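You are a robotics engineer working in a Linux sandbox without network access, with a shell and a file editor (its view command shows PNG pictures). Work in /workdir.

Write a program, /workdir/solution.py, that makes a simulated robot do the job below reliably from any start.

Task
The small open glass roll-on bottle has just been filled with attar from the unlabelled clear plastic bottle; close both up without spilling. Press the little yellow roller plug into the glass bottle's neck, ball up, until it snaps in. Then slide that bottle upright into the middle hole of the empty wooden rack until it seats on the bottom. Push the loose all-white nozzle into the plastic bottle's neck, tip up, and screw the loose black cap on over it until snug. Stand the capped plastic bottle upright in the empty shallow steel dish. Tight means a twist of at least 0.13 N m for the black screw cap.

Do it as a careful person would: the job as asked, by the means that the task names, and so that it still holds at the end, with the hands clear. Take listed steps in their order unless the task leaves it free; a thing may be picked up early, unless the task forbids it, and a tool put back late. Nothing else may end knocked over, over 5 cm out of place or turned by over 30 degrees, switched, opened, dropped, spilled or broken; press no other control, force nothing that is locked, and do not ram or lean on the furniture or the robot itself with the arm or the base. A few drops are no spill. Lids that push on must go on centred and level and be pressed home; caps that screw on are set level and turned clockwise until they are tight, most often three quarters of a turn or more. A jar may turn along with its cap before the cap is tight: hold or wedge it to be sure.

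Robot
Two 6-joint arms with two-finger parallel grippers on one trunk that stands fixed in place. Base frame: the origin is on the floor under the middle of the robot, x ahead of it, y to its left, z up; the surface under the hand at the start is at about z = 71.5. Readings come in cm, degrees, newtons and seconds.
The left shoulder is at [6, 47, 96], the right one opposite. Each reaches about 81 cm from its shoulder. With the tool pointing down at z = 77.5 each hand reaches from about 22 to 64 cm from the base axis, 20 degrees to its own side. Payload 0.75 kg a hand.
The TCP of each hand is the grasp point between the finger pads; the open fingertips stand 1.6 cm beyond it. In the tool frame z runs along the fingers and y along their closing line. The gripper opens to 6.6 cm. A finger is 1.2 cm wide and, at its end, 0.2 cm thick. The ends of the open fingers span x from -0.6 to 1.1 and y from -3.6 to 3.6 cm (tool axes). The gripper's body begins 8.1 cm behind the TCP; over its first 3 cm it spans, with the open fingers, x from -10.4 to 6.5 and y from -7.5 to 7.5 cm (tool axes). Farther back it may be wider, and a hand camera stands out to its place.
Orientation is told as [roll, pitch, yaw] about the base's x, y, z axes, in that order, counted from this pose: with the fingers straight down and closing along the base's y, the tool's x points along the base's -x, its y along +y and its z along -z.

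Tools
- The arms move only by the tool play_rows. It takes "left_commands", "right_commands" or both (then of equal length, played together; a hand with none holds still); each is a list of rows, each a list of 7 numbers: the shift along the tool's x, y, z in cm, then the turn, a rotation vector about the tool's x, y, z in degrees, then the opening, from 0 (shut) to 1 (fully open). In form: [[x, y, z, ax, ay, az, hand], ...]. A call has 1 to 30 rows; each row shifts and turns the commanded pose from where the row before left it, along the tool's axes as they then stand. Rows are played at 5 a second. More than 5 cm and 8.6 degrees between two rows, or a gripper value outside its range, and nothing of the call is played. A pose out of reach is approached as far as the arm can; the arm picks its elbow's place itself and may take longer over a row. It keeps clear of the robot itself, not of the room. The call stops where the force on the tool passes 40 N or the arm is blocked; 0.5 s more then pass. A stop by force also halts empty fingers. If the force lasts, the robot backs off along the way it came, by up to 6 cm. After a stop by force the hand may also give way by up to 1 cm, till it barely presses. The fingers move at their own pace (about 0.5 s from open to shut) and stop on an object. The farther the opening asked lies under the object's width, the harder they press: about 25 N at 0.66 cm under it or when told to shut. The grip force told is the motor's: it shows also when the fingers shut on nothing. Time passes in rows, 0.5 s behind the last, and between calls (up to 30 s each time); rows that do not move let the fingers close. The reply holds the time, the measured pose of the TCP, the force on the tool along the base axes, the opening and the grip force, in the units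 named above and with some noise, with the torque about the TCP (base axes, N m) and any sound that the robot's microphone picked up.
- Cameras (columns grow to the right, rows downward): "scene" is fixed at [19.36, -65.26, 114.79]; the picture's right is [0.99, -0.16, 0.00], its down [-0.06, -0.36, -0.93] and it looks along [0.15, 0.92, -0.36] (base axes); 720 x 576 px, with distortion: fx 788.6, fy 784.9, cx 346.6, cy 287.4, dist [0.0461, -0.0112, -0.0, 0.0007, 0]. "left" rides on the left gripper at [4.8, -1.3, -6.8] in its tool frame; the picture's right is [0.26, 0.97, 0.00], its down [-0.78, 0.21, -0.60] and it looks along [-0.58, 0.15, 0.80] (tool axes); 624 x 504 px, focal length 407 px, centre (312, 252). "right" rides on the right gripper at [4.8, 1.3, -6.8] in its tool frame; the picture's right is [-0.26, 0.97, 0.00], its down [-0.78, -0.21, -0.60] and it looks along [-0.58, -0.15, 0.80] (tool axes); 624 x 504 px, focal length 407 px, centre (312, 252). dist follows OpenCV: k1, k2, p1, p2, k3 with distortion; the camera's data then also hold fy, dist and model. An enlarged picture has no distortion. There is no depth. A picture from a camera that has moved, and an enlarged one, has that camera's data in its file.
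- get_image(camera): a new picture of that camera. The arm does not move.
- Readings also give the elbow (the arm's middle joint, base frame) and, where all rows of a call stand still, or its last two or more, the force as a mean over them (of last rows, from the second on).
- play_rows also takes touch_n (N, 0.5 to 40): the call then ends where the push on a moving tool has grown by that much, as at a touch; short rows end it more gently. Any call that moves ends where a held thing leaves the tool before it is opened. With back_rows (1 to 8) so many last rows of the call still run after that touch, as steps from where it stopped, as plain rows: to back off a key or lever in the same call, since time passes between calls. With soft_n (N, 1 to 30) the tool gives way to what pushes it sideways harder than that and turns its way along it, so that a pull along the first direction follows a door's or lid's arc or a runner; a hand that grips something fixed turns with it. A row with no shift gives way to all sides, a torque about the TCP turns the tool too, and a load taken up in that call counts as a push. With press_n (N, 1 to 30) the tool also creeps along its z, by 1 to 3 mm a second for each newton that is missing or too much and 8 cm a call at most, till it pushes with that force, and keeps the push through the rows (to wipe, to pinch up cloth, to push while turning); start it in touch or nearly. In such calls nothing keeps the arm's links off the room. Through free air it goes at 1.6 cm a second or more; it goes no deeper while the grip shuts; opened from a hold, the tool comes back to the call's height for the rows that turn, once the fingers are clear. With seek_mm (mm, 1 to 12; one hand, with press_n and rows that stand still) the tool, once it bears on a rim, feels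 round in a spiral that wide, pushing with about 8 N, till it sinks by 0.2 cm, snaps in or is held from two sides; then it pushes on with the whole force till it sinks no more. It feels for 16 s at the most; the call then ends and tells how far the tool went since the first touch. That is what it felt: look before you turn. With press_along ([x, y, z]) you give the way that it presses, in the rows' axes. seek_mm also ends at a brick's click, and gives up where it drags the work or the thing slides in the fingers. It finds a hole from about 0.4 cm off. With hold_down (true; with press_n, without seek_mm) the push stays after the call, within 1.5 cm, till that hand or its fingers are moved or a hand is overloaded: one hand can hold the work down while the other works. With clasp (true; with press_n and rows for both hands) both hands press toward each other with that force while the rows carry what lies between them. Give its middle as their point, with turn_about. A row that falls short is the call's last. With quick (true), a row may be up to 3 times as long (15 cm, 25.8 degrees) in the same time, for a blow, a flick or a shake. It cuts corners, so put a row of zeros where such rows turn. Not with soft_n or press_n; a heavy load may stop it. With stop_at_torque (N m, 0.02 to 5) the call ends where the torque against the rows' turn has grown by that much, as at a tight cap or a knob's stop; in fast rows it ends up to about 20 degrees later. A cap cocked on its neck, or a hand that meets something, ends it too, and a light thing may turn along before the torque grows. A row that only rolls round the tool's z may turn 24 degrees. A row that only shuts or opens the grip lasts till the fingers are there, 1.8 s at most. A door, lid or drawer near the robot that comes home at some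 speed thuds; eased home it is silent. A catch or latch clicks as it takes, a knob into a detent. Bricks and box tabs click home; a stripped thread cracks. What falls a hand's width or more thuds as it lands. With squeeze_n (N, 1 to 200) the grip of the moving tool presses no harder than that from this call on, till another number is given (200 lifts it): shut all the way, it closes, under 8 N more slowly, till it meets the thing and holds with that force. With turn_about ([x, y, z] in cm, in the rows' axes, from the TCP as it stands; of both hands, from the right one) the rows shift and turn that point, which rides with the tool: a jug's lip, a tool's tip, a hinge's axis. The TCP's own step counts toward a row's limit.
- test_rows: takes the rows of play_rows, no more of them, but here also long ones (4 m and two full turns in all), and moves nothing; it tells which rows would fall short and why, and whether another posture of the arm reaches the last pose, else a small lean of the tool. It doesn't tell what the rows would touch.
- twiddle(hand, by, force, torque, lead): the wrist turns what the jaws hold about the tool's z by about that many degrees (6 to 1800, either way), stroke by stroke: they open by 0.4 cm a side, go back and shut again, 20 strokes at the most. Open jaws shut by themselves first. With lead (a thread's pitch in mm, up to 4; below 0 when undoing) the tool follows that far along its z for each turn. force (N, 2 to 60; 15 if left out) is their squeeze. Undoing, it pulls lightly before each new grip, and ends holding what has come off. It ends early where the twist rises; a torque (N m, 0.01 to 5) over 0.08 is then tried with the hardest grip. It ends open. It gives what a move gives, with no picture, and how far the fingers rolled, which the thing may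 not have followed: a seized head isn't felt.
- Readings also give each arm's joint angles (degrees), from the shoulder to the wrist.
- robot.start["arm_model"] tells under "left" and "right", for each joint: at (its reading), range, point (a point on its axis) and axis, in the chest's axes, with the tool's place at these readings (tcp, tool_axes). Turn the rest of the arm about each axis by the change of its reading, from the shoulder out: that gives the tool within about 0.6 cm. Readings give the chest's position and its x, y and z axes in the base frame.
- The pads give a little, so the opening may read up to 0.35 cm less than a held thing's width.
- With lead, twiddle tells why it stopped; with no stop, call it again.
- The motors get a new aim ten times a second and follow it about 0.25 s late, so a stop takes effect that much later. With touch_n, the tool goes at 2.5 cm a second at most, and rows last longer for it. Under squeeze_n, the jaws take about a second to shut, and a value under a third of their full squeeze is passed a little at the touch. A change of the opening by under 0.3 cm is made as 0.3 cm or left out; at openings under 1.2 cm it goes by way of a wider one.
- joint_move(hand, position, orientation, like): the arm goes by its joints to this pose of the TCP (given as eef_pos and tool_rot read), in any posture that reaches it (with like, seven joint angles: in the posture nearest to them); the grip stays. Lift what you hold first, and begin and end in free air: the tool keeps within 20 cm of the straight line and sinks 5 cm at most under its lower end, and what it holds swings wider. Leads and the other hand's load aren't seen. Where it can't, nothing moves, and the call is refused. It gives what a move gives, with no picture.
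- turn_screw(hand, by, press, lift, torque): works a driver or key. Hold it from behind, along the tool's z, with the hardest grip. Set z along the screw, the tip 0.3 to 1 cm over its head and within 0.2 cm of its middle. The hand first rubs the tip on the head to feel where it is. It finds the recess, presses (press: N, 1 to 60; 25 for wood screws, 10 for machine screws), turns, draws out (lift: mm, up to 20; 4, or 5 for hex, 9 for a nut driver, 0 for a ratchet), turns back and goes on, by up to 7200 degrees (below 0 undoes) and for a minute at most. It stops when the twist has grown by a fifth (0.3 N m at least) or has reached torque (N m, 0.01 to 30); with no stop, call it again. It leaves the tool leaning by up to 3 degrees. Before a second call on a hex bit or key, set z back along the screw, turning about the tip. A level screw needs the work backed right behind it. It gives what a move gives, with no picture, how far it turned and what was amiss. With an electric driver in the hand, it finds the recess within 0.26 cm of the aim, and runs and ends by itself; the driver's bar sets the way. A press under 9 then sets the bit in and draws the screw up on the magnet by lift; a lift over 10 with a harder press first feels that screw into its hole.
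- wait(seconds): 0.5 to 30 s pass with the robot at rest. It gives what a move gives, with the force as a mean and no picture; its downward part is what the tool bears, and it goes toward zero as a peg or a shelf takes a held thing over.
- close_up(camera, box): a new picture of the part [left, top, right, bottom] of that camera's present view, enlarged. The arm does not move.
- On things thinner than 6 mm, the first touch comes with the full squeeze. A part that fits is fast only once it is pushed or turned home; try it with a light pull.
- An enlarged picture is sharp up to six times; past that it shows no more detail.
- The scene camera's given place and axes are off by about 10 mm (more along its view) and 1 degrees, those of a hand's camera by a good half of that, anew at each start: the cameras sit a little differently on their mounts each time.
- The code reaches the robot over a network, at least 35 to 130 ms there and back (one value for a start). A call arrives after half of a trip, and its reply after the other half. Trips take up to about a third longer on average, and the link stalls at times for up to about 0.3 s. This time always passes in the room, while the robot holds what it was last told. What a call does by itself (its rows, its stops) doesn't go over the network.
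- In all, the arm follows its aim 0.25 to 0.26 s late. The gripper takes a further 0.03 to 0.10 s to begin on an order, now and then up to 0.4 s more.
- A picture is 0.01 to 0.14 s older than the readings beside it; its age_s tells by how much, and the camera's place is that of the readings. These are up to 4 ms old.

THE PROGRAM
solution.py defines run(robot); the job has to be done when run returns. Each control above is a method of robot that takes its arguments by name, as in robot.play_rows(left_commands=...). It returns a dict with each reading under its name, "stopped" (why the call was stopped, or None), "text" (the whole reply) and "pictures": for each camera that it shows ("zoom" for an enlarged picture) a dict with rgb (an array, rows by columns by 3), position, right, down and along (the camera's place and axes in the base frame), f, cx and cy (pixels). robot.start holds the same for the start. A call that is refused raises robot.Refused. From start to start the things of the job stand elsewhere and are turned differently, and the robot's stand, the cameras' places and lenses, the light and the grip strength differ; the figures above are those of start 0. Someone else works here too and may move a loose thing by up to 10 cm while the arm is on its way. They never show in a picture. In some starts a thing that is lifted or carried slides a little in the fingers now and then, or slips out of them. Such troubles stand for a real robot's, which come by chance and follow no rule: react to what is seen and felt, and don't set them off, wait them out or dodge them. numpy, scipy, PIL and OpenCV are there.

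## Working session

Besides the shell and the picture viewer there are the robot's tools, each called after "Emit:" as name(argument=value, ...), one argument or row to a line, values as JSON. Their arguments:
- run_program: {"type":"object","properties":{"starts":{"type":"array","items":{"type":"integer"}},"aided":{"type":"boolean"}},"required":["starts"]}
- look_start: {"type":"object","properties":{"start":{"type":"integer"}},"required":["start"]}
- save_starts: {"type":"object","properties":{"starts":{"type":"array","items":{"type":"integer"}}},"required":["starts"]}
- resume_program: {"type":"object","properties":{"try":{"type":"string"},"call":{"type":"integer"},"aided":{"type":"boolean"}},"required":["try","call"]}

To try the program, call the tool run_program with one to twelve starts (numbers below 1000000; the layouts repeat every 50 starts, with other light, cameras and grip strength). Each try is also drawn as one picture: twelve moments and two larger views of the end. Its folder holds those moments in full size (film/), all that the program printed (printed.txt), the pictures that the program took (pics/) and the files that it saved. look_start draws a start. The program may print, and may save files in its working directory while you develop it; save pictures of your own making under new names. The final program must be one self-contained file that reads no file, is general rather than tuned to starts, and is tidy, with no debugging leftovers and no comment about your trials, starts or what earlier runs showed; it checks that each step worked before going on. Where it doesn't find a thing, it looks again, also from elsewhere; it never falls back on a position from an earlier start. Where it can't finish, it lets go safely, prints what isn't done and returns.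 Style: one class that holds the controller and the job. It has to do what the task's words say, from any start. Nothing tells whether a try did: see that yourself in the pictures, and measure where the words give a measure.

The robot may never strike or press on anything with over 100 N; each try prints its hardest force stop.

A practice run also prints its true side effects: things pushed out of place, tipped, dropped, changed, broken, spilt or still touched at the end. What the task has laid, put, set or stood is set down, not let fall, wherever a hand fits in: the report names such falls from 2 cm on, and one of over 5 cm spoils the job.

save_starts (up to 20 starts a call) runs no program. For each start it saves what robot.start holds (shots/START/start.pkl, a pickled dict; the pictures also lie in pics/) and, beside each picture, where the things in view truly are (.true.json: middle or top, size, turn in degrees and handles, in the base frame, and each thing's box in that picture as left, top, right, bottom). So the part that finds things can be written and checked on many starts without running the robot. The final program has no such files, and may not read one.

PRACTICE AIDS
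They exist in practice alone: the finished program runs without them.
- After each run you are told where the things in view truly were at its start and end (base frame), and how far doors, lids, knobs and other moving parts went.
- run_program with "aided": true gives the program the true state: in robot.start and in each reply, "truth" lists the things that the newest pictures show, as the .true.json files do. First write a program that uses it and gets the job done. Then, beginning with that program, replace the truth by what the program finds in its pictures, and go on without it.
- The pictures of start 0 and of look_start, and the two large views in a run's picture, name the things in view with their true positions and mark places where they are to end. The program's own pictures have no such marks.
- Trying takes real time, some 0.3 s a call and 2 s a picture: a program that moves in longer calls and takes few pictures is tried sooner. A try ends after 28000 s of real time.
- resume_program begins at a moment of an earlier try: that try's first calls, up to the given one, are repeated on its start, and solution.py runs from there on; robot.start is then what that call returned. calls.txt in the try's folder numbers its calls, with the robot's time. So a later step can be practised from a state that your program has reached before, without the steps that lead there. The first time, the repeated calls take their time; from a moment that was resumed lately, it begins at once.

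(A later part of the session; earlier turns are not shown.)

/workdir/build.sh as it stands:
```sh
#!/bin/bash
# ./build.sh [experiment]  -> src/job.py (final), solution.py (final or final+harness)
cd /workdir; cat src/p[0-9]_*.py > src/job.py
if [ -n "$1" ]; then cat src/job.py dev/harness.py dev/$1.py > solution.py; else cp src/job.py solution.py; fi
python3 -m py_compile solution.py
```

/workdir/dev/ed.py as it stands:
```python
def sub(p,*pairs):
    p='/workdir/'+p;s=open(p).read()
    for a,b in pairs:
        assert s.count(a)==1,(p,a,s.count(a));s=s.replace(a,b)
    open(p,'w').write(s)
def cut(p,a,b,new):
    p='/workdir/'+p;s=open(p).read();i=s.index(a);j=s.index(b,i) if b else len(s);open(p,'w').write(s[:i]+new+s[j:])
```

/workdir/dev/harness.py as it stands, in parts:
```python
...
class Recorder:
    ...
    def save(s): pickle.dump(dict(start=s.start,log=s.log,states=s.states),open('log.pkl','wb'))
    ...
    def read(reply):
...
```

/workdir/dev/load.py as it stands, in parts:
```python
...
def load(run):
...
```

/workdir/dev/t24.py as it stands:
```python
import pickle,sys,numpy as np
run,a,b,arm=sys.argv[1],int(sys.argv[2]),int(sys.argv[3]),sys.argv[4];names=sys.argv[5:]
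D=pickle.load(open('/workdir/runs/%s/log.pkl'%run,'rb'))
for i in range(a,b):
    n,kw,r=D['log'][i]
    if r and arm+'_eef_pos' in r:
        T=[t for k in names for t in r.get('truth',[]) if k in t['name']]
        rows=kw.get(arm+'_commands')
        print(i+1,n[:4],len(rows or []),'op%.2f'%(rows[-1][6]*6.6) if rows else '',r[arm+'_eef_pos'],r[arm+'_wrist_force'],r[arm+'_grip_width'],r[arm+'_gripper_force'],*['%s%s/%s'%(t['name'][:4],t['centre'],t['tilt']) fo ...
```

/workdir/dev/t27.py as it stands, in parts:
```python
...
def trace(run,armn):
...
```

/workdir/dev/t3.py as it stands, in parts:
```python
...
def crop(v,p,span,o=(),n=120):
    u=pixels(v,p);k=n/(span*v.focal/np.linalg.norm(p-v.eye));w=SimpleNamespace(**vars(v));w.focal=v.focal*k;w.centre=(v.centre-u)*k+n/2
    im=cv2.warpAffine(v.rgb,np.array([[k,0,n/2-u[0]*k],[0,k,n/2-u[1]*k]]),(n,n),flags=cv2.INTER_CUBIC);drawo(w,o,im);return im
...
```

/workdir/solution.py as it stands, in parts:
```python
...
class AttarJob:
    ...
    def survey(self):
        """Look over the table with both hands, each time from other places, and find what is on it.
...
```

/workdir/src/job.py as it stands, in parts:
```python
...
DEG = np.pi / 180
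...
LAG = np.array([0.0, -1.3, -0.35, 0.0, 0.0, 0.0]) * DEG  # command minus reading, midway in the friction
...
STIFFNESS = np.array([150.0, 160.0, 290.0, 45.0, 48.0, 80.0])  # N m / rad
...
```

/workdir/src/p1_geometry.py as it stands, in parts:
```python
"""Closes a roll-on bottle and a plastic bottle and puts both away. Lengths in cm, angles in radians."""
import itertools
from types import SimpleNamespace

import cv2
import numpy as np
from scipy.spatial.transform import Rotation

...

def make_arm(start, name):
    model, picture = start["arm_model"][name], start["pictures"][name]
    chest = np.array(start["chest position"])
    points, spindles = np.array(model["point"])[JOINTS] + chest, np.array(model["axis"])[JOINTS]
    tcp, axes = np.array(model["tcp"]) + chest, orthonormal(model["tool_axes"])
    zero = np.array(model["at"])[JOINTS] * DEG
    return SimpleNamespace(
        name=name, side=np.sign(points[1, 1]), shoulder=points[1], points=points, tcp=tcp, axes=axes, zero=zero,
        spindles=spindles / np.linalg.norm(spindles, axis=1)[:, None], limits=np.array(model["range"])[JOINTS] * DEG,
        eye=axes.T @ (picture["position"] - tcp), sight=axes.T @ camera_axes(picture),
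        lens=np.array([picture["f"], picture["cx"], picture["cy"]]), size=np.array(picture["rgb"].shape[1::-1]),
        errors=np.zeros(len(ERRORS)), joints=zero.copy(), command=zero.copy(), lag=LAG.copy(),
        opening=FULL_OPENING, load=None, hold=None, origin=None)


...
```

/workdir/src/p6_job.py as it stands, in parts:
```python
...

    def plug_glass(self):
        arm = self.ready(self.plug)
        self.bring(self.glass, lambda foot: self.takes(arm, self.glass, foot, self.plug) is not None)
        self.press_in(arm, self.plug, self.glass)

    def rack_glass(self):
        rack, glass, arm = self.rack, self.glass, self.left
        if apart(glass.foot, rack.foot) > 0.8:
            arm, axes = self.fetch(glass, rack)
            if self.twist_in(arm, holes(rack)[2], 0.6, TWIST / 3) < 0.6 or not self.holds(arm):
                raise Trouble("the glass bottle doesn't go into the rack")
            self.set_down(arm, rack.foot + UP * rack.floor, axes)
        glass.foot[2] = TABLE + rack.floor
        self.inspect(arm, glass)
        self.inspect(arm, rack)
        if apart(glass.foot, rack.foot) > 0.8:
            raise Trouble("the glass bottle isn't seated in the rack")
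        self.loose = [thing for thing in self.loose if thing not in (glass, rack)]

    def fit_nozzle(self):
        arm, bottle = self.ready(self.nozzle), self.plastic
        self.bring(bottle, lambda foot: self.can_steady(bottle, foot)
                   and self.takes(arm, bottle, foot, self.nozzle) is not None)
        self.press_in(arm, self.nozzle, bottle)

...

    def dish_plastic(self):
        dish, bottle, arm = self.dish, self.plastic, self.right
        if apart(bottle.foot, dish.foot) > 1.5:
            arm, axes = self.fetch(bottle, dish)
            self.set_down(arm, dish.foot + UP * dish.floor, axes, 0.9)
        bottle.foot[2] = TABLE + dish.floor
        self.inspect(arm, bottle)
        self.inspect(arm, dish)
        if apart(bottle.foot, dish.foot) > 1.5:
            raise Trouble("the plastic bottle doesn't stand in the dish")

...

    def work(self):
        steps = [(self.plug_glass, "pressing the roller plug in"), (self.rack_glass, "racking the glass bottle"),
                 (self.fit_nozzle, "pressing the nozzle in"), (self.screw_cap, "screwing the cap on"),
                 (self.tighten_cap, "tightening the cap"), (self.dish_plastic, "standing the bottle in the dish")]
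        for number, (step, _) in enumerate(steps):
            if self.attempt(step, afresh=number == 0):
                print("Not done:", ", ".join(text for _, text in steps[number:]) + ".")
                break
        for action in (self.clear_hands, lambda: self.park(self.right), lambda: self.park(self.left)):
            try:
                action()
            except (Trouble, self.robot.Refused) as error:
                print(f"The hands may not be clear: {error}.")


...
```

```bash
cd /workdir; python3 dev/t24.py 055_start396 113 126 left roller | cut -c1-200; python3 - <<'E'
import pickle
D=pickle.load(open('/workdir/runs/055_start396/log.pkl','rb'))
print(D['log'][120][2]['text'][:900])
E
python3 dev/t26.py 055_start396 112 124 left; grep -h -A1 "/take" runs/05[4567]_*/o.txt | grep "/take" | grep plug | awk '{for(i=1;i<=NF;i++) if($i ~ /^w[0-9]/) print $i}' | sort | uniq -c
```

```text
114 play 1 op2.86 [47.93, 10.42, 74.17] [5.3, -5.0, -8.3] 2.9 0.0 roll[48.0, 11.0, 72.3]/0
115 play 1 op2.86 [47.94, 10.41, 74.19] [1.9, -3.1, -1.7] 2.9 0.1 roll[48.0, 11.0, 72.3]/0
116 wait 0  [47.96, 10.41, 74.21] [2.0, -2.1, -1.4] 2.9 0.0 roll[48.0, 11.0, 72.3]/0
118 play 1 op2.86 [47.97, 10.41, 74.22] [-2.8, 1.0, -2.4] 2.9 0.0 roll[48.0, 11.0, 72.3]/0
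119 play 1 op2.86 [47.87, 10.45, 74.28] [-11.2, 8.7, -1.8] 2.9 0.0 roll[48.0, 11.0, 72.3]/0
120 play 1 op2.86 [47.92, 10.37, 74.33] [-13.6, 10.6, -1.4] 2.9 0.1 roll[48.0, 11.0, 72.3]/0
121 play 1 op0.00 [48.01, 10.36, 74.74] [-12.9, 12.4, 1.4] 0.0 23.0 roll[47.9, 10.9, 72.3]/0
122 wait 0  [48.02, 10.36, 74.76] [-12.4, 10.6, 1.6] 0.0 23.5 roll[47.9, 10.9, 72.3]/0
123 play 2 op0.00 [48.12, 10.29, 74.77] [11.4, -9.7, -5.3] 0.0 22.5 roll[47.9, 10.9, 72.3]/0
124 play 1 op2.86 [48.13, 10.29, 74.81] [-6.1, 4.7, -4.6] 2.9 0.1 roll[47.9, 10.9, 72.3]/0
125 play 2 op2.86 [48.23, 10.17, 77.32] [-0.5, 0.4, -7.8] 2.9 0.1 roll[47.9, 10.9, 72.3]/0
126 play 7 op2.86 [48.25, 10.24, 86.39] [-2.9, 3.8, -9.2] 2.9 0.0 roll[47.9, 10.9, 72.3]/0
time: 157.2
left_eef_pos: [48.01, 10.36, 74.74]
left_tool_rot: [0.5, 1.4, -116.5]
left_wrist_force: [-12.9, 12.4, 1.4]
left_mean force: [-11.95, 9.54, 2.88]
left_moment: [-0.32, -0.31, 0.0]
left_grip_width: 0.0
left_gripper_force: 23.0
left_joint angles: [41.7, 57.2, 0.0, 57.5, -1.7, 65.2, -74.2]
left_elbow: [27.21, 28.1, 107.3]
right_eef_pos: [28.36, -42.05, 98.05]
right_tool_rot: [0.4, -2.1, 0.2]
right_wrist_force: [0.7, -0.8, -1.4]
right_mean force: [0.52, -0.88, -0.48]
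right_moment: [0.0, 0.02, 0.03]
right_grip_width: 6.61
right_gripper_force: 0.0
right_joint angles: [12.5, -24.1, 0.0, 129.2, -0.1, 72.8, 12.3]
right_elbow: [-0.6, -48.49, 125.81]
left joints allow a turn about the tool's z of: [100.0, -250.0]
chest position: [0.01, 0.0, 95.99]
chest axes: [[1.0, 0.0, 0.0], [0.0, 1.0, 0.0], [0.0, 0.0, 1.0]]
stops so far: 1, the hardest at 45 N
stopped in row 1 (left hand): the force on
113 play_ 1 q [ 41.78  57.67  57.82  -1.91  64.46 -74.15] dq [ 0.01 -0.01  0.02  0.37 -0.3  -0.04] cmd-q [-0.08 -2.88 -0.18  0.24 -0.12 -0.2 ] [13.2, -11.6, -7.0]
114 play_ 1 q [ 41.75  57.56  57.94  -2.04  64.37 -74.32] dq [-0.03 -0.11  0.12 -0.14 -0.09 -0.17] cmd-q [-0.05 -2.83 -0.3  -0.11  0.23  0.06] [5.3, -5.0, -8.3]
115 play_ 1 q [ 41.76  57.5   58.03  -2.07  64.25 -74.3 ] dq [ 0.01 -0.07  0.1  -0.03 -0.13  0.02] cmd-q [-0.12 -1.67 -0.45  0.12  0.02  0.  ] [1.9, -3.1, -1.7]
116 wait 0 q [ 41.75  57.51  57.97  -2.07  64.3  -74.31] dq [-0.01  0.01 -0.07  0.    0.05 -0.02] cmd-q [-0.1  -1.68 -0.38  0.12 -0.03  0.02] [2.0, -2.1, -1.4]
118 play_ 1 q [ 41.74  57.52  57.93  -2.07  64.33 -74.32] dq [-0.01  0.01 -0.03  0.    0.03 -0.01] cmd-q [-0.1  -1.74 -0.33  0.1  -0.12  0.06] [-2.8, 1.0, -2.4]
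119 play_ 1 q [ 41.74  57.53  57.77  -1.95  64.87 -74.18] dq [ 0.    0.02 -0.16  0.12  0.54  0.14] cmd-q [-0.11 -1.75 -0.17  0.32 -0.13  0.18] [-11.2, 8.7, -1.8]
120 play_ 1 q [ 41.71  57.57  57.59  -1.76  64.87 -74.19] dq [-0.03  0.04 -0.18  0.18 -0.   -0.01] cmd-q [-0.07 -1.77 -0.17 -0.08 -0.23  0.  ] [-13.6, 10.6, -1.4]
121 play_ 1 q [ 41.63  57.19  57.49  -1.68  65.22 -74.22] dq [-0.08 -0.37 -0.1   0.08  0.35 -0.03] cmd-q [ 0.   -1.4  -0.07 -0.16 -0.59  0.03] [-12.9, 12.4, 1.4]
122 wait 0 q [ 41.62  57.19  57.45  -1.68  65.25 -74.23] dq [-0.01 -0.   -0.03  0.    0.04 -0.01] cmd-q [ 0.01 -1.39 -0.03 -0.16 -0.62  0.04] [-12.4, 10.6, 1.6]
123 play_ 2 q [ 41.64  57.15  57.52  -1.8   64.84 -74.25] dq [ 0.02 -0.04  0.07 -0.12 -0.41 -0.03] cmd-q [-0.01 -2.69 -0.41 -0.04 -0.21  0.06] [11.4, -9.7, -5.3]
124 play_ 1 q [ 41.64  57.12  57.49  -1.8   64.9  -74.26] dq [-0.01 -0.03 -0.03  0.    0.06 -0.01] cmd-q [-0.01 -2.67 -0.38 -0.04 -0.27  0.06] [-6.1, 4.7, -4.6]
      4 w0.84
      6 w0.85
     16 w0.86
     10 w0.87
      5 w0.88
      3 w0.89
```

```bash
cd /workdir/dev; cat > u3.py <<'E'
from t27 import *
import glob,re
R={}
for d in sorted(glob.glob('/workdir/runs/05[67]_*')):
    run=d.split('/')[-1]
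    relax={int(m.group(1)) for m in re.finditer(r'^#(\d+) \S+ +play settle',open(d+'/o.txt').read(),re.M)}
    for armn in('left','right'):
        T=trace(run,armn);f={g:LAG.copy() for g in(0,.15,.3,.5,1)}
        for o in T:
            lag=o['e']-o['tau']/STIFFNESS
            if o['i'] in relax and o['own']:
                R.setdefault('prog',[]).append(lag-(o['e']+o['dq']))
                for g in f: R.setdefault(g,[]).append(lag-f[g])
            if o['n']=='joint_move' and o['own']:
                pass
            if o['own']:
                for g in f: f[g]=f[g]+g*(lag-f[g])
for k,v in R.items():
    v=np.array(v)/DEG;print(k,len(v),'mean',v.mean(0),'rms',np.sqrt((v**2).mean(0)),'elbow>.4: %.2f'%(abs(v[:,2])>.4).mean(),'sh>.8 %.2f'%(abs(v[:,1])>.8).mean())
E
python3 u3.py
```

```text
prog 438 mean [-0.    0.28  0.01  0.01 -0.02  0.01] rms [0.13 0.33 0.26 0.17 0.4  0.13] elbow>.4: 0.11 sh>.8 0.00
0 438 mean [-0.    0.19  0.1   0.03 -0.03 -0.01] rms [0.12 0.26 0.25 0.17 0.37 0.17] elbow>.4: 0.12 sh>.8 0.00
0.15 438 mean [ 0.   -0.01  0.03 -0.   -0.06  0.01] rms [0.12 0.14 0.22 0.16 0.38 0.15] elbow>.4: 0.07 sh>.8 0.00
0.3 438 mean [ 0.    0.    0.02 -0.   -0.07  0.01] rms [0.12 0.14 0.22 0.17 0.39 0.15] elbow>.4: 0.07 sh>.8 0.00
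0.5 438 mean [-0.    0.01  0.02  0.   -0.07  0.01] rms [0.13 0.16 0.23 0.18 0.41 0.18] elbow>.4: 0.08 sh>.8 0.00
1 438 mean [-0.    0.01  0.02  0.01 -0.05  0.01] rms [0.15 0.2  0.26 0.23 0.46 0.27] elbow>.4: 0.12 sh>.8 0.00
```

```bash
cd /workdir; python3 - <<'E'
import ast,collections,re
src=open('src/job.py').read();T=ast.parse(src)
names=collections.Counter(re.findall(r'[A-Za-z_]\w*',src))
for n in ast.walk(T):
    if isinstance(n,ast.FunctionDef):
        if names[n.name]<2: print('unused def',n.name)
        used={x.id for x in ast.walk(n) if isinstance(x,ast.Name) and isinstance(x.ctx,ast.Load)}
        for x in ast.walk(n):
            if isinstance(x,ast.Name) and isinstance(x.ctx,ast.Store) and x.id not in used and x.id!='_': print('unused local',n.name,x.id)
        for a in n.args.args:
            if a.arg not in used and a.arg!='self': print('unused arg',n.name,a.arg)
        if not ast.get_docstring(n) and n.end_lineno-n.lineno>7: print('no doc',n.name,n.end_lineno-n.lineno)
for n in T.body:
    if isinstance(n,ast.Assign):
        for x in ast.walk(n.targets[0]):
            if isinstance(x,ast.Name) and names[x.id]<2: print('unused const',x.id)
E
grep -n -B3 -A1 '^# ------' src/job.py | grep -c '^[0-9]*-$'; awk 'NF==0{b++; if(b>2) print "3 blanks at", NR; next}{b=0}' src/job.py; cd dev; timeout 550 python3 plan.py > plan_new2.txt; diff <(sed 's/ [0-9]*s$//' plan_new.txt) <(sed 's/ [0-9]*s$//' plan_new2.txt) | head; grep -c TROUBLE plan_new2.txt; wc -l plan_new2.txt
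```

```text
no doc make_arm 12
no doc misses 12
unused def __init__
no doc __init__ 9
no doc rack_glass 12
no doc dish_plastic 9
no doc work 12
20
3 blanks at 194
0
50 plan_new2.txt
```

```bash
cd /workdir/dev; cat > e2.py <<'E'
from ed import sub
s=open('/workdir/src/p1_geometry.py').read().rstrip('\n')+'\n';open('/workdir/src/p1_geometry.py','w').write(s)
sub('src/p1_geometry.py',('''"""Closes a roll-on bottle and a plastic bottle and puts both away. Lengths in cm, angles in radians."""
''','''"""Closes a roll-on bottle and a plastic bottle and puts both away.

Both hand cameras first survey the table; the same pictures calibrate the arms. Each thing is measured again from
near by before a hand goes to it. A step that fails raises Trouble and is tried again after a new survey.
Lengths are in cm, angles in radians.
"""
'''),
('''def make_arm(start, name):
''','''def make_arm(start, name):
    """An arm's geometry and camera, and its state: readings, command, load, and the load's place in the fingers."""
'''))
sub('src/p6_job.py',('''    def plug_glass(self):
''','''    def plug_glass(self):
        """Press the roller plug into the glass bottle, which is first moved if the hand can't work over it."""
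'''),('''    def rack_glass(self):
''','''    def rack_glass(self):
        """Lower the glass bottle into the middle hole till it stands, and look that it is there."""
'''),('''    def fit_nozzle(self):
''','''    def fit_nozzle(self):
        """Press the nozzle into the plastic bottle, at a place where both hands can get at that."""
'''),('''    def dish_plastic(self):
''','''    def dish_plastic(self):
        """Stand the plastic bottle in the dish, and look that it is there."""
'''),('''    def work(self):
''','''    def work(self):
        """Do the steps in their order as far as they succeed, and leave the hands clear."""
'''))
E
python3 e2.py; cd ..; ./build.sh; awk 'NF==0{b++; if(b>2) print "3 blanks at", NR; next}{b=0}' solution.py; awk 'length>120{print FNR": "length}' solution.py; sed -n 192,202p solution.py; wc -l solution.py; cp solution.py /workdir/dev/final_v1.py
```

```text
        turn = rotation(UP * np.interp(share, [0, 1], yaws)) @ rotation(lean * share) @ first
        joints, miss = solve(arm, start + (point - start) * share, turn, joints, tip)
        if miss > 0.5 or not at_ease(arm, joints, margin) and at_ease(arm, path[0], margin):
            return None
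        path.append(joints)


# ---------------------------------------------------------------- the things

# profile: (radius, height) from foot to top.
1450 solution.py
```

Emit:
run_program(
  starts=[1000,1003,1008,1014,1017,1020,1026,1028,1035,1039,1042,1046],
)

```text
start 1000: the program ran to its end; ended at 478 s after 405 calls; force stops 0; side effects: none; picture: runs/058_start1000/film.png
truly, at the start (base frame, cm): roller plug middle [43.0, 11.0, 72.3], turned -90.0 degrees; roll-on bottle middle [44.4, 16.1, 74.8], turned 35.0 degrees; third rack hole top [53.0, 11.0, 72.3], turned -90.0 degrees; plain plastic bottle middle [30.7, 6.2, 76.1], turned 74.0 degrees; steel drip dish middle [49.5, -6.0, 72.4], turned -90.0 degrees; black screw cap middle [38.0, -11.0, 72.8], turned -90.0 degrees; white nozzle middle [38.0, 15.0, 72.6], turned -90.0 degrees; tester card middle [58.0, -14.0, 71.5], turned -95.0 degrees; bottle rack middle [53.0, 11.0, 73.0], turned -90.0 degrees; small glass beaker middle [59.0, -28.0, 74.4], turned -90.0 degrees; felt pen middle [56.4, 26.1, 71.9], turned 8.0 degrees
truly, at the end (base frame, cm): roller plug middle [52.9, 11.2, 78.9], turned 155.0 degrees; roll-on bottle middle [52.9, 11.2, 75.6], turned 36.0 degrees; third rack hole top [53.0, 11.0, 72.3], turned -90.0 degrees; plain plastic bottle middle [49.4, -6.1, 76.5], turned -83.0 degrees; steel drip dish middle [49.5, -6.0, 72.4], turned -90.0 degrees; tester card middle [36.0, -50.0, 71.5], turned -90.0 degrees; kitchen scale tare button middle [54.9, -61.0, 73.4], slid to -0.0 (shut 0.0, open 0.2); small glass beaker middle [59.0, -28.0, 74.4], turned -90.0 degrees; sponge middle [61.0, -39.5, 72.8]; felt pen middle [56.4, 26.1, 71.9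], turned 8.0 degrees; black screw cap middle [49.4, -6.1, 81.2], turned 172.0 degrees
truly, parts that move: syringe plunger slides from 0 (shut) to 58 (open) mm: -0 at the start, -0 to -0 on the way, -0 at the end; kitchen scale tare button slides from 0 (shut) to 2 (open) mm: -0 at the start, -0 to -0 on the way, -0 at the end

start 1003: the program ran to its end; ended at 551 s after 433 calls; force stops 0; side effects: none; picture: runs/058_start1003/film.png
truly, at the start (base frame, cm): roller plug middle [38.0, 6.0, 72.3], turned -90.0 degrees; roll-on bottle middle [29.1, -11.7, 74.8], turned -118.0 degrees; third rack hole top [48.0, 6.0, 72.3], turned -90.0 degrees; plain plastic bottle middle [30.0, 0.8, 76.1], turned -68.0 degrees; steel drip dish middle [44.5, -11.0, 72.4], turned -90.0 degrees; white nozzle middle [33.0, 10.0, 72.6], turned -90.0 degrees; bottle rack middle [48.0, 6.0, 73.0], turned -90.0 degrees; black screw cap middle [33.0, -16.0, 72.8], turned -90.0 degrees; felt pen middle [51.4, 21.1, 71.9], turned 8.0 degrees; syringe plunger middle [58.4, 20.4, 72.4], slid to -0.0 (shut 0.0, open 5.8); syringe middle [58.5, 22.2, 72.4], turned -96.0 degrees; tester card middle [53.0, -19.0, 71.5], turned -95.0 degrees
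truly, at the end (base frame, cm): roller plug middle [48.1, 6.1, 78.9], turned 156.0 degrees; roll-on bottle middle [48.1, 6.1, 75.6], turned 63.0 degrees; third rack hole top [48.0, 6.0, 72.3], turned -90.0 degrees; plain plastic bottle middle [44.5, -11.1, 76.5], turned 156.0 degrees; steel drip dish middle [44.5, -11.0, 72.4], turned -90.0 degrees; tester card middle [31.0, -55.0, 71.5], turned -90.0 degrees; small glass beaker middle [54.0, -33.0, 74.4], turned -90.0 degrees; sponge middle [56.0, -44.5, 72.8]; black screw cap middle [44.5, -11.1, 81.2], turned 174.0 degrees; felt pen middle [51.4, 21.1, 71.9], turned 8.0 degrees; tester card middle [53.0, -19.0, 71.5], turned -95.0 degrees; kitchen scale middle [58.5, -60.5, 72.4], turned -90.0 degrees; small steel funnel middle [64.0, -28.5, 73.5], turned -90.0 degrees; syringe middle [58.5, 22.2, 72.4], turned -96.0 degrees
truly, parts that move: syringe plunger slides from 0 (shut) to 58 (open) mm: -0 at the start, -0 to -0 on the way, -0 at the end

start 1008: the program ran to its end; ended at 533 s after 440 calls; force stops 0; side effects: none; picture: runs/058_start1008/film.png
truly, at the start (base frame, cm): roller plug middle [48.0, 11.0, 72.3], turned -90.0 degrees; roll-on bottle middle [35.5, 8.8, 74.8], turned -28.0 degrees; third rack hole top [58.0, 11.0, 72.3], turned -90.0 degrees; plain plastic bottle middle [31.8, -7.1, 76.1], turned -168.0 degrees; steel drip dish middle [54.5, -6.0, 72.4], turned -90.0 degrees; black screw cap middle [43.0, -11.0, 72.8], turned -90.0 degrees; white nozzle middle [43.0, 15.0, 72.6], turned -90.0 degrees; tester card middle [63.0, -14.0, 71.5], turned -95.0 degrees
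truly, at the end (base frame, cm): roller plug middle [57.8, 10.9, 78.9], turned 7.0 degrees; roll-on bottle middle [57.8, 10.9, 75.6], turned 20.0 degrees; third rack hole top [58.0, 11.0, 72.3], turned -90.0 degrees; plain plastic bottle middle [54.2, -6.2, 76.5], turned 56.0 degrees; steel drip dish middle [54.5, -6.0, 72.4], turned -90.0 degrees; tester card middle [41.0, -50.0, 71.5], turned -90.0 degrees; kitchen scale tare button middle [59.9, -61.0, 73.4], slid to -0.0 (shut 0.0, open 0.2); small glass beaker middle [64.0, -28.0, 74.4], turned -90.0 degrees; sponge middle [66.0, -39.5, 72.8]
truly, parts that move: syringe plunger slides from 0 (shut) to 58 (open) mm: -0 at the start, -0 to -0 on the way, -0 at the end; kitchen scale tare button slides from 0 (shut) to 2 (open) mm: -0 at the start, -0 to -0 on the way, -0 at the end

start 1014: the program ran to its end; ended at 508 s after 395 calls; force stops 0; side effects: none; picture: runs/058_start1014/film.png
truly, at the start (base frame, cm): roller plug middle [43.0, 16.0, 72.3], turned -90.0 degrees; roll-on bottle middle [44.2, 9.2, 74.8], turned -35.0 degrees; third rack hole top [53.0, 16.0, 72.3], turned -90.0 degrees; plain plastic bottle middle [27.7, -3.0, 76.1], turned 100.0 degrees; steel drip dish middle [49.5, -1.0, 72.4], turned -90.0 degrees; black screw cap middle [38.0, -6.0, 72.8], turned -90.0 degrees; felt pen middle [56.4, 31.1, 71.9], turned 8.0 degrees; white nozzle middle [38.0, 20.0, 72.6], turned -90.0 degrees; bottle rack middle [53.0, 16.0, 73.0], turned -90.0 degrees; syringe plunger middle [63.4, 30.3, 72.4], slid to -0.0 (shut 0.0, open 5.8); syringe middle [63.6, 32.2, 72.4], turned -96.0 degrees; gold cap middle [55.0, 55.2, 73.0], turned -90.0 degrees; tester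 card middle [58.0, -9.0, 71.5], turned -95.0 degrees; gold cap middle [56.0, 58.1, 73.0], turned -90.0 degrees; steel cap dish middle [57.5, 56.0, 72.3], turned -90.0 degrees; small glass beaker middle [59.0, -23.0, 74.4], turned -90.0 degrees
truly, at the end (base frame, cm): roller plug middle [52.9, 16.2, 78.9], turned -88.0 degrees; roll-on bottle middle [52.9, 16.2, 75.6], turned -27.0 degrees; third rack hole top [53.0, 16.0, 72.3], turned -90.0 degrees; plain plastic bottle middle [49.8, -1.1, 76.5], turned -69.0 degrees; steel drip dish middle [49.5, -1.0, 72.4], turned -90.0 degrees; tester card middle [36.0, -45.0, 71.5], turned -90.0 degrees; kitchen scale tare button middle [54.9, -56.0, 73.4], slid to -0.0 (shut 0.0, open 0.2); felt pen middle [56.4, 31.1, 71.9], turned 8.0 degrees; sponge middle [61.0, -34.5, 72.8]; small glass beaker middle [59.0, -23.0, 74.4], turned -90.0 degrees; bottle rack middle [53.0, 16.0, 73.0], turned -90.0 degrees; kitchen scale middle [63.5, -50.5, 72.4], turned -90.0 degrees
truly, parts that move: syringe plunger slides from 0 (shut) to 58 (open) mm: -0 at the start, -0 to -0 on the way, -0 at the end; kitchen scale tare button slides from 0 (shut) to 2 (open) mm: -0 at the start, -0 to -0 on the way, -0 at the end

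start 1017: the program ran to its end; ended at 506 s after 421 calls; force stops 0; side effects: none; picture: runs/058_start1017/film.png
truly, at the start (base frame, cm): roller plug middle [43.0, 16.0, 72.3], turned -90.0 degrees; roll-on bottle middle [29.3, 0.2, 74.8], turned -18.0 degrees; third rack hole top [53.0, 16.0, 72.3], turned -90.0 degrees; plain plastic bottle middle [40.3, 8.7, 76.1], turned -171.0 degrees; steel drip dish middle [49.5, -1.0, 72.4], turned -90.0 degrees; white nozzle middle [38.0, 20.0, 72.6], turned -90.0 degrees; bottle rack middle [53.0, 16.0, 73.0], turned -90.0 degrees; black screw cap middle [38.0, -6.0, 72.8], turned -90.0 degrees; felt pen middle [56.4, 31.1, 71.9], turned 8.0 degrees; syringe plunger middle [63.4, 30.3, 72.4], slid to -0.0 (shut 0.0, open 5.8); syringe middle [63.6, 32.2, 72.4], turned -96.0 degrees; tester card middle [58.0, -9.0, 71.5], turned -95.0 degrees
truly, at the end (base frame, cm): roller plug middle [52.8, 16.1, 78.9], turned -41.0 degrees; roll-on bottle middle [52.8, 16.1, 75.6], turned 12.0 degrees; third rack hole top [53.0, 16.0, 72.3], turned -90.0 degrees; plain plastic bottle middle [49.4, -1.2, 76.5], turned 53.0 degrees; steel drip dish middle [49.5, -1.0, 72.4], turned -90.0 degrees; tester card middle [36.0, -45.0, 71.5], turned -90.0 degrees; kitchen scale tare button middle [54.9, -56.0, 73.4], slid to -0.0 (shut 0.0, open 0.2); gold cap middle [55.0, 55.2, 73.0], turned -90.0 degrees; felt pen middle [56.4, 31.1, 71.9], turned 8.0 degrees; gold cap middle [56.0, 58.1, 73.0], turned -90.0 degrees; gold cap middle [57.5, 56.0, 73.0], turned -90.0 degrees; sponge middle [61.0, -34.5, 72.8]; steel cap dish middle [57.5, 56.0, 72.3], turned -90.0 degrees; gold cap middle [60.0,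 55.2, 73.0], turned -90.0 degrees; gold cap middle [59.0, 58.1, 73.0], turned -90.0 degrees; kitchen scale middle [63.5, -50.5, 72.4], turned -90.0 degrees
truly, parts that move: syringe plunger slides from 0 (shut) to 58 (open) mm: -0 at the start, -0 to -0 on the way, -0 at the end; kitchen scale tare button slides from 0 (shut) to 2 (open) mm: -0 at the start, -0 to -0 on the way, -0 at the end

start 1020: the program ran to its end; ended at 524 s after 435 calls; force stops 0; side effects: none; picture: runs/058_start1020/film.png
truly, at the start (base frame, cm): roller plug middle [43.0, 16.0, 72.3], turned -90.0 degrees; roll-on bottle middle [30.7, 14.8, 74.8], turned 133.0 degrees; third rack hole top [53.0, 16.0, 72.3], turned -90.0 degrees; plain plastic bottle middle [45.4, -11.8, 76.1], turned -42.0 degrees; steel drip dish middle [49.5, -1.0, 72.4], turned -90.0 degrees; black screw cap middle [38.0, -6.0, 72.8], turned -90.0 degrees; white nozzle middle [38.0, 20.0, 72.6], turned -90.0 degrees; tester card middle [58.0, -9.0, 71.5], turned -95.0 degrees; small glass beaker middle [59.0, -23.0, 74.4], turned -90.0 degrees; bottle rack middle [53.0, 16.0, 73.0], turned -90.0 degrees; tester card middle [36.0, -45.0, 71.5], turned -90.0 degrees
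truly, at the end (base frame, cm): roller plug middle [53.0, 16.0, 78.9], turned -82.0 degrees; roll-on bottle middle [53.0, 16.0, 75.6], turned 151.0 degrees; third rack hole top [53.0, 16.0, 72.3], turned -90.0 degrees; plain plastic bottle middle [49.7, -1.0, 76.5], turned -138.0 degrees; steel drip dish middle [49.5, -1.0, 72.4], turned -90.0 degrees; tester card middle [36.0, -45.0, 71.5], turned -90.0 degrees; kitchen scale tare button middle [54.9, -56.0, 73.4], slid to -0.0 (shut 0.0, open 0.2); felt pen middle [56.4, 31.1, 71.9], turned 8.0 degrees; sponge middle [61.0, -34.5, 72.8]; small glass beaker middle [59.0, -23.0, 74.4], turned -90.0 degrees; kitchen scale middle [63.5, -50.5, 72.4], turned -90.0 degrees; bottle rack middle [53.0, 16.0, 73.0], turned -90.0 degrees
truly, parts that move: syringe plunger slides from 0 (shut) to 58 (open) mm: -0 at the start, -0 to -0 on the way, -0 at the end; kitchen scale tare button slides from 0 (shut) to 2 (open) mm: -0 at the start, -0 to -0 on the way, -0 at the end

start 1026: the program ran to its end; ended at 532 s after 451 calls; force stops 0; side effects: none; picture: runs/058_start1026/film.png
truly, at the start (base frame, cm): roller plug middle [38.0, 6.0, 72.3], turned -90.0 degrees; roll-on bottle middle [24.6, 10.4, 74.8], turned 154.0 degrees; third rack hole top [48.0, 6.0, 72.3], turned -90.0 degrees; plain plastic bottle middle [35.6, 0.7, 76.1], turned -14.0 degrees; steel drip dish middle [44.5, -11.0, 72.4], turned -90.0 degrees; black screw cap middle [33.0, -16.0, 72.8], turned -90.0 degrees; white nozzle middle [33.0, 10.0, 72.6], turned -90.0 degrees; tester card middle [53.0, -19.0, 71.5], turned -95.0 degrees; bottle rack middle [48.0, 6.0, 73.0], turned -90.0 degrees; small glass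 beaker middle [54.0, -33.0, 74.4], turned -90.0 degrees; felt pen middle [51.4, 21.1, 71.9], turned 8.0 degrees
truly, at the end (base frame, cm): roller plug middle [47.9, 6.1, 78.9], turned 64.0 degrees; roll-on bottle middle [47.9, 6.1, 75.6], turned -166.0 degrees; third rack hole top [48.0, 6.0, 72.3], turned -90.0 degrees; plain plastic bottle middle [44.3, -11.2, 76.5], turned -50.0 degrees; steel drip dish middle [44.5, -11.0, 72.4], turned -90.0 degrees; tester card middle [31.0, -55.0, 71.5], turned -90.0 degrees; gold cap middle [50.0, 45.2, 73.0], turned -90.0 degrees; small glass beaker middle [54.0, -33.0, 74.4], turned -90.0 degrees; steel cap dish middle [52.5, 46.0, 72.3], turned -90.0 degrees; sponge middle [56.0, -44.5, 72.8]; black screw cap middle [44.3, -11.2, 81.2], turned 171.0 degrees; felt pen middle [51.4, 21.1, 71.9], turned 8.0 degrees; tester card middle [53.0, -19.0, 71.5], turned -95.0 degrees; kitchen scale middle [58.5, -60.5, 72.4], turned -90.0 degrees; syringe middle [58.5, 22.2, 72.4], turned -96.0 degrees
truly, parts that move: syringe plunger slides from 0 (shut) to 58 (open) mm: -0 at the start, -0 to -0 on the way, -0 at the end; kitchen scale tare button slides from 0 (shut) to 2 (open) mm: -0 at the start, -0 to -0 on the way, -0 at the end

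start 1028: the program ran to its end; ended at 579 s after 475 calls; force stops 0; side effects: none; picture: runs/058_start1028/film.png
truly, at the start (base frame, cm): roller plug middle [43.0, 6.0, 72.3], turned -90.0 degrees; roll-on bottle middle [37.8, -2.9, 74.8], turned -152.0 degrees; third rack hole top [53.0, 6.0, 72.3], turned -90.0 degrees; plain plastic bottle middle [45.5, -1.5, 76.1], turned -119.0 degrees; steel drip dish middle [49.5, -11.0, 72.4], turned -90.0 degrees; black screw cap middle [38.0, -16.0, 72.8], turned -90.0 degrees; white nozzle middle [38.0, 10.0, 72.6], turned -90.0 degrees; bottle rack middle [53.0, 6.0, 73.0], turned -90.0 degrees
truly, at the end (base frame, cm): roller plug middle [53.0, 5.9, 78.9], turned 171.0 degrees; roll-on bottle middle [53.0, 5.9, 75.6], turned -131.0 degrees; third rack hole top [53.0, 6.0, 72.3], turned -90.0 degrees; plain plastic bottle middle [49.6, -11.2, 76.5], turned 85.0 degrees; steel drip dish middle [49.5, -11.0, 72.4], turned -90.0 degrees; tester card middle [36.0, -55.0, 71.5], turned -90.0 degrees; small glass beaker middle [59.0, -33.0, 74.4], turned -90.0 degrees; black screw cap middle [49.6, -11.2, 81.2], turned 165.0 degrees; sponge middle [61.0, -44.5, 72.8]; kitchen scale tare button middle [54.9, -66.0, 73.4], slid to -0.0 (shut 0.0, open 0.2); felt pen middle [56.4, 21.1, 71.9], turned 8.0 degrees; tester card middle [58.0, -19.0, 71.5], turned -95.0 degrees
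truly, parts that move: syringe plunger slides from 0 (shut) to 58 (open) mm: -0 at the start, -0 to -0 on the way, -0 at the end; kitchen scale tare button slides from 0 (shut) to 2 (open) mm: -0 at the start, -0 to -0 on the way, -0 at the end

start 1035: the program ran to its end; ended at 561 s after 436 calls; force stops 0; side effects: none; picture: runs/058_start1035/film.png
truly, at the start (base frame, cm): roller plug middle [43.0, 6.0, 72.3], turned -90.0 degrees; roll-on bottle middle [37.0, 5.4, 74.8], turned -30.0 degrees; third rack hole top [53.0, 6.0, 72.3], turned -90.0 degrees; plain plastic bottle middle [40.5, -22.1, 76.1], turned 99.0 degrees; steel drip dish middle [49.5, -11.0, 72.4], turned -90.0 degrees; small glass beaker middle [59.0, -33.0, 74.4], turned -90.0 degrees; black screw cap middle [38.0, -16.0, 72.8], turned -90.0 degrees; tester card middle [58.0, -19.0, 71.5], turned -95.0 degrees; sponge middle [61.0, -44.5, 72.8]; small steel funnel middle [69.0, -28.5, 73.5], turned -90.0 degrees; white nozzle middle [38.0, 10.0, 72.6], turned -90.0 degrees; atomiser button middle [79.0, -34.0, 81.3], slid to -0.0 (shut 0.0, open 0.6); tester card middle [36.0, -55.0, 71.5], turned -90.0 degrees; rose water atomiser middle [79.0, -34.0, 75.8], turned -90.0 degrees; bottle rack middle [53.0, 6.0, 73.0], turned -90.0 degrees; kitchen scale middle [63.5, -60.5, 72.4], turned -90.0 degrees
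truly, at the end (base frame, cm): roller plug middle [52.8, 6.2, 78.9], turned -78.0 degrees; roll-on bottle middle [52.8, 6.2, 75.6], turned -11.0 degrees; third rack hole top [53.0, 6.0, 72.3], turned -90.0 degrees; plain plastic bottle middle [49.3, -11.3, 76.5], turned -43.0 degrees; steel drip dish middle [49.5, -11.0, 72.4], turned -90.0 degrees; tester card middle [36.0, -55.0, 71.5], turned -90.0 degrees; small glass beaker middle [59.0, -33.0, 74.4], turned -90.0 degrees; black screw cap middle [49.3, -11.3, 81.2], turned 163.0 degrees; sponge middle [61.0, -44.5, 72.8]; felt pen middle [56.4, 21.1, 71.9], turned 8.0 degrees
truly, parts that move: atomiser button slides from 0 (shut) to 6 (open) mm: -0 at the start, -0 to -0 on the way, -0 at the end; syringe plunger slides from 0 (shut) to 58 (open) mm: -0 at the start, -0 to -0 on the way, -0 at the end

start 1039: the program ran to its end; ended at 551 s after 430 calls; force stops 0; side effects: none; picture: runs/058_start1039/film.png
truly, at the start (base frame, cm): roller plug middle [48.0, 11.0, 72.3], turned -90.0 degrees; roll-on bottle middle [30.7, -2.2, 74.8], turned -39.0 degrees; third rack hole top [58.0, 11.0, 72.3], turned -90.0 degrees; plain plastic bottle middle [37.0, -3.5, 76.1], turned -85.0 degrees; steel drip dish middle [54.5, -6.0, 72.4], turned -90.0 degrees; black screw cap middle [43.0, -11.0, 72.8], turned -90.0 degrees; white nozzle middle [43.0, 15.0, 72.6], turned -90.0 degrees; tester card middle [63.0, -14.0, 71.5], turned -95.0 degrees; small glass beaker middle [64.0, -28.0, 74.4], turned -90.0 degrees; bottle rack middle [58.0, 11.0, 73.0], turned -90.0 degrees; small steel funnel middle [74.0, -23.5, 73.5], turned -90.0 degrees; sponge middle [66.0, -39.5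, 72.8]; felt pen middle [61.4, 26.1, 71.9], turned 8.0 degrees
truly, at the end (base frame, cm): roller plug middle [57.9, 11.1, 78.9], turned 78.0 degrees; roll-on bottle middle [57.9, 11.1, 75.6], turned -26.0 degrees; third rack hole top [58.0, 11.0, 72.3], turned -90.0 degrees; plain plastic bottle middle [54.7, -6.1, 76.5], turned 136.0 degrees; steel drip dish middle [54.5, -6.0, 72.4], turned -90.0 degrees; tester card middle [41.0, -50.0, 71.5], turned -90.0 degrees; gold cap middle [60.0, 50.2, 73.0], turned -90.0 degrees; gold cap middle [61.0, 53.1, 73.0], turned -90.0 degrees; gold cap middle [62.5, 51.0, 73.0], turned -90.0 degrees; steel cap dish middle [62.5, 51.0, 72.3], turned -90.0 degrees; kitchen scale tare button middle [59.9, -61.0, 73.4], slid to -0.0 (shut 0.0, open 0.2); gold cap middle [64.0, 53.1, 73.0], turned -90.0 degrees
truly, parts that move: syringe plunger slides from 0 (shut) to 58 (open) mm: -0 at the start, -0 to -0 on the way, -0 at the end; kitchen scale tare button slides from 0 (shut) to 2 (open) mm: -0 at the start, -0 to -0 on the way, -0 at the end

start 1042: the program ran to its end; ended at 522 s after 425 calls; force stops 0; side effects: none; picture: runs/058_start1042/film.png
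truly, at the start (base frame, cm): roller plug middle [38.0, 6.0, 72.3], turned -90.0 degrees; roll-on bottle middle [28.7, 8.2, 74.8], turned -93.0 degrees; third rack hole top [48.0, 6.0, 72.3], turned -90.0 degrees; plain plastic bottle middle [34.3, -23.4, 76.1], turned 129.0 degrees; steel drip dish middle [44.5, -11.0, 72.4], turned -90.0 degrees; black screw cap middle [33.0, -16.0, 72.8], turned -90.0 degrees; tester card middle [53.0, -19.0, 71.5], turned -95.0 degrees; small glass beaker middle [54.0, -33.0, 74.4], turned -90.0 degrees; white nozzle middle [33.0, 10.0, 72.6], turned -90.0 degrees; bottle rack middle [48.0, 6.0, 73.0], turned -90.0 degrees; small steel funnel middle [64.0, -28.5, 73.5], turned -90.0 degrees; sponge middle [56.0, -44.5, 72.8]; felt pen middle [51.4, 21.1, 71.9], turned 8.0 degrees; atomiser button middle [74.0, -34.0, 81.3], slid to -0.0 (shut 0.0, open 0.6)
truly, at the end (base frame, cm): roller plug middle [47.9, 6.1, 78.9], turned -84.0 degrees; roll-on bottle middle [47.9, 6.1, 75.6], turned -78.0 degrees; third rack hole top [48.0, 6.1, 72.3], turned -90.0 degrees; plain plastic bottle middle [44.5, -11.0, 76.5], turned -31.0 degrees; steel drip dish middle [44.5, -11.0, 72.4], turned -90.0 degrees; tester card middle [31.0, -55.0, 71.5], turned -90.0 degrees; small glass beaker middle [54.0, -33.0, 74.4], turned -90.0 degrees; sponge middle [56.0, -44.5, 72.8]; black screw cap middle [44.5, -11.0, 81.2], turned 171.0 degrees; felt pen middle [51.4, 21.1, 71.9], turned 8.0 degrees; tester card middle [53.0, -19.0, 71.5], turned -95.0 degrees; kitchen scale middle [58.5, -60.5, 72.4], turned -90.0 degrees; syringe middle [58.6, 22.2, 72.4], turned -96.0 degrees; syringe plunger middle [58.4, 20.3, 72.4], slid to -0.0 (shut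 0.0, open 5.8)
truly, parts that move: atomiser button slides from 0 (shut) to 6 (open) mm: -0 at the start, -0 to -0 on the way, -0 at the end; syringe plunger slides from 0 (shut) to 58 (open) mm: -0 at the start, -0 to -0 on the way, -0 at the end; kitchen scale tare button slides from 0 (shut) to 2 (open) mm: -0 at the start, -0 to -0 on the way, -0 at the end

start 1046: the program ran to its end; ended at 539 s after 436 calls; force stops 0; side effects: none; picture: runs/058_start1046/film.png
truly, at the start (base frame, cm): roller plug middle [48.0, 11.0, 72.3], turned -90.0 degrees; roll-on bottle middle [29.6, 2.4, 74.8], turned -72.0 degrees; third rack hole top [58.0, 11.0, 72.3], turned -90.0 degrees; plain plastic bottle middle [41.6, -17.7, 76.1], turned 113.0 degrees; steel drip dish middle [54.5, -6.0, 72.4], turned -90.0 degrees; black screw cap middle [43.0, -11.0, 72.8], turned -90.0 degrees; white nozzle middle [43.0, 15.0, 72.6], turned -90.0 degrees
truly, at the end (base frame, cm): roller plug middle [57.8, 11.0, 78.9], turned 36.0 degrees; roll-on bottle middle [57.8, 11.0, 75.6], turned -14.0 degrees; third rack hole top [58.0, 11.0, 72.3], turned -90.0 degrees; plain plastic bottle middle [54.7, -6.0, 76.5], turned -8.0 degrees; steel drip dish middle [54.5, -6.0, 72.4], turned -90.0 degrees; tester card middle [41.0, -50.0, 71.5], turned -90.0 degrees; kitchen scale tare button middle [59.9, -61.0, 73.4], slid to -0.0 (shut 0.0, open 0.2)
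truly, parts that move: syringe plunger slides from 0 (shut) to 58 (open) mm: -0 at the start, -0 to -0 on the way, -0 at the end; kitchen scale tare button slides from 0 (shut) to 2 (open) mm: -0 at the start, -0 to -0 on the way, -0 at the end
```

```bash
cd /workdir; cmp solution.py dev/final_v1.py && echo same; ls runs/058_start1008 runs/058_start1008/film; wc -c runs/058_*/printed.txt | tail -13; head -3 runs/058_start1008/calls.txt | cut -c1-300; grep -c . runs/058_start1008/calls.txt; tail -75 runs/058_start1008/calls.txt | head -20 | cut -c1-260; ls runs/058_start1008/pics | tail -8
```

```text
same
runs/058_start1008:
calls.txt
film
film.png
pics
printed.txt
solution.py

runs/058_start1008/film:
00_0s.png
01_22s.png
02_45s.png
03_74s.png
04_98s.png
05_136s.png
06_172s.png
07_214s.png
08_266s.png
09_349s.png
10_440s.png
11_533s.png
0 runs/058_start1000/printed.txt
0 runs/058_start1003/printed.txt
0 runs/058_start1008/printed.txt
0 runs/058_start1014/printed.txt
0 runs/058_start1017/printed.txt
0 runs/058_start1020/printed.txt
0 runs/058_start1026/printed.txt
0 runs/058_start1028/printed.txt
0 runs/058_start1035/printed.txt
0 runs/058_start1039/printed.txt
0 runs/058_start1042/printed.txt
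0 runs/058_start1046/printed.txt
0 total
1 2.6 s play_rows
2 3.4 s joint_move
3 4.2 s play_rows
440
366 447.7 s play_rows
367 449.5 s play_rows
368 451.5 s play_rows
369 453.3 s play_rows
370 454.9 s wait
371 455.9 s play_rows
372 456.8 s play_rows
373 457.8 s play_rows
374 458.8 s play_rows
375 459.8 s play_rows
376 460.8 s play_rows
377 462.1 s play_rows
378 464.6 s play_rows
379 468.2 s play_rows
380 471.8 s joint_move
381 472.8 s play_rows
382 473.8 s play_rows
383 475.5 s play_rows
384 476.9 s play_rows
385 477.7 s joint_move
474_right.json
474_right.png
476_zoom.json
476_zoom.png
481_right.json
481_right.png
483_zoom.json
483_zoom.png
```

```bash
cd /workdir; cat > dev/ends.py <<'E'
# contact sheet of a batch's last moments: crop of the last film picture + the program's last look at the capped bottle
import sys,glob
from PIL import Image,ImageDraw
runs=sorted(glob.glob('/workdir/runs/%s_*'%sys.argv[1]));W,H=480,300
sheet=Image.new('RGB',(W*3,H*((len(runs)+2)//3)))
for i,d in enumerate(runs):
    im=Image.open(sorted(glob.glob(d+'/film/*.png'))[-1]).convert('RGB');w,h=im.size
    a=im.crop((int(.58*w),int(.42*h),w,h)).resize((270,300),Image.LANCZOS)
    z=sorted(glob.glob(d+'/pics/*_zoom.png'))[-2];b=Image.open(z).convert('RGB').resize((210,170))
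    x,y=W*(i%3),H*(i//3);sheet.paste(a,(x,y));sheet.paste(b,(x+270,y));ImageDraw.Draw(sheet).text((x+275,y+180),d.split('_')[-1],fill='yellow')
sheet.save('/workdir/m1.png')
E
python3 dev/ends.py 058
```

```text
(no output)
```

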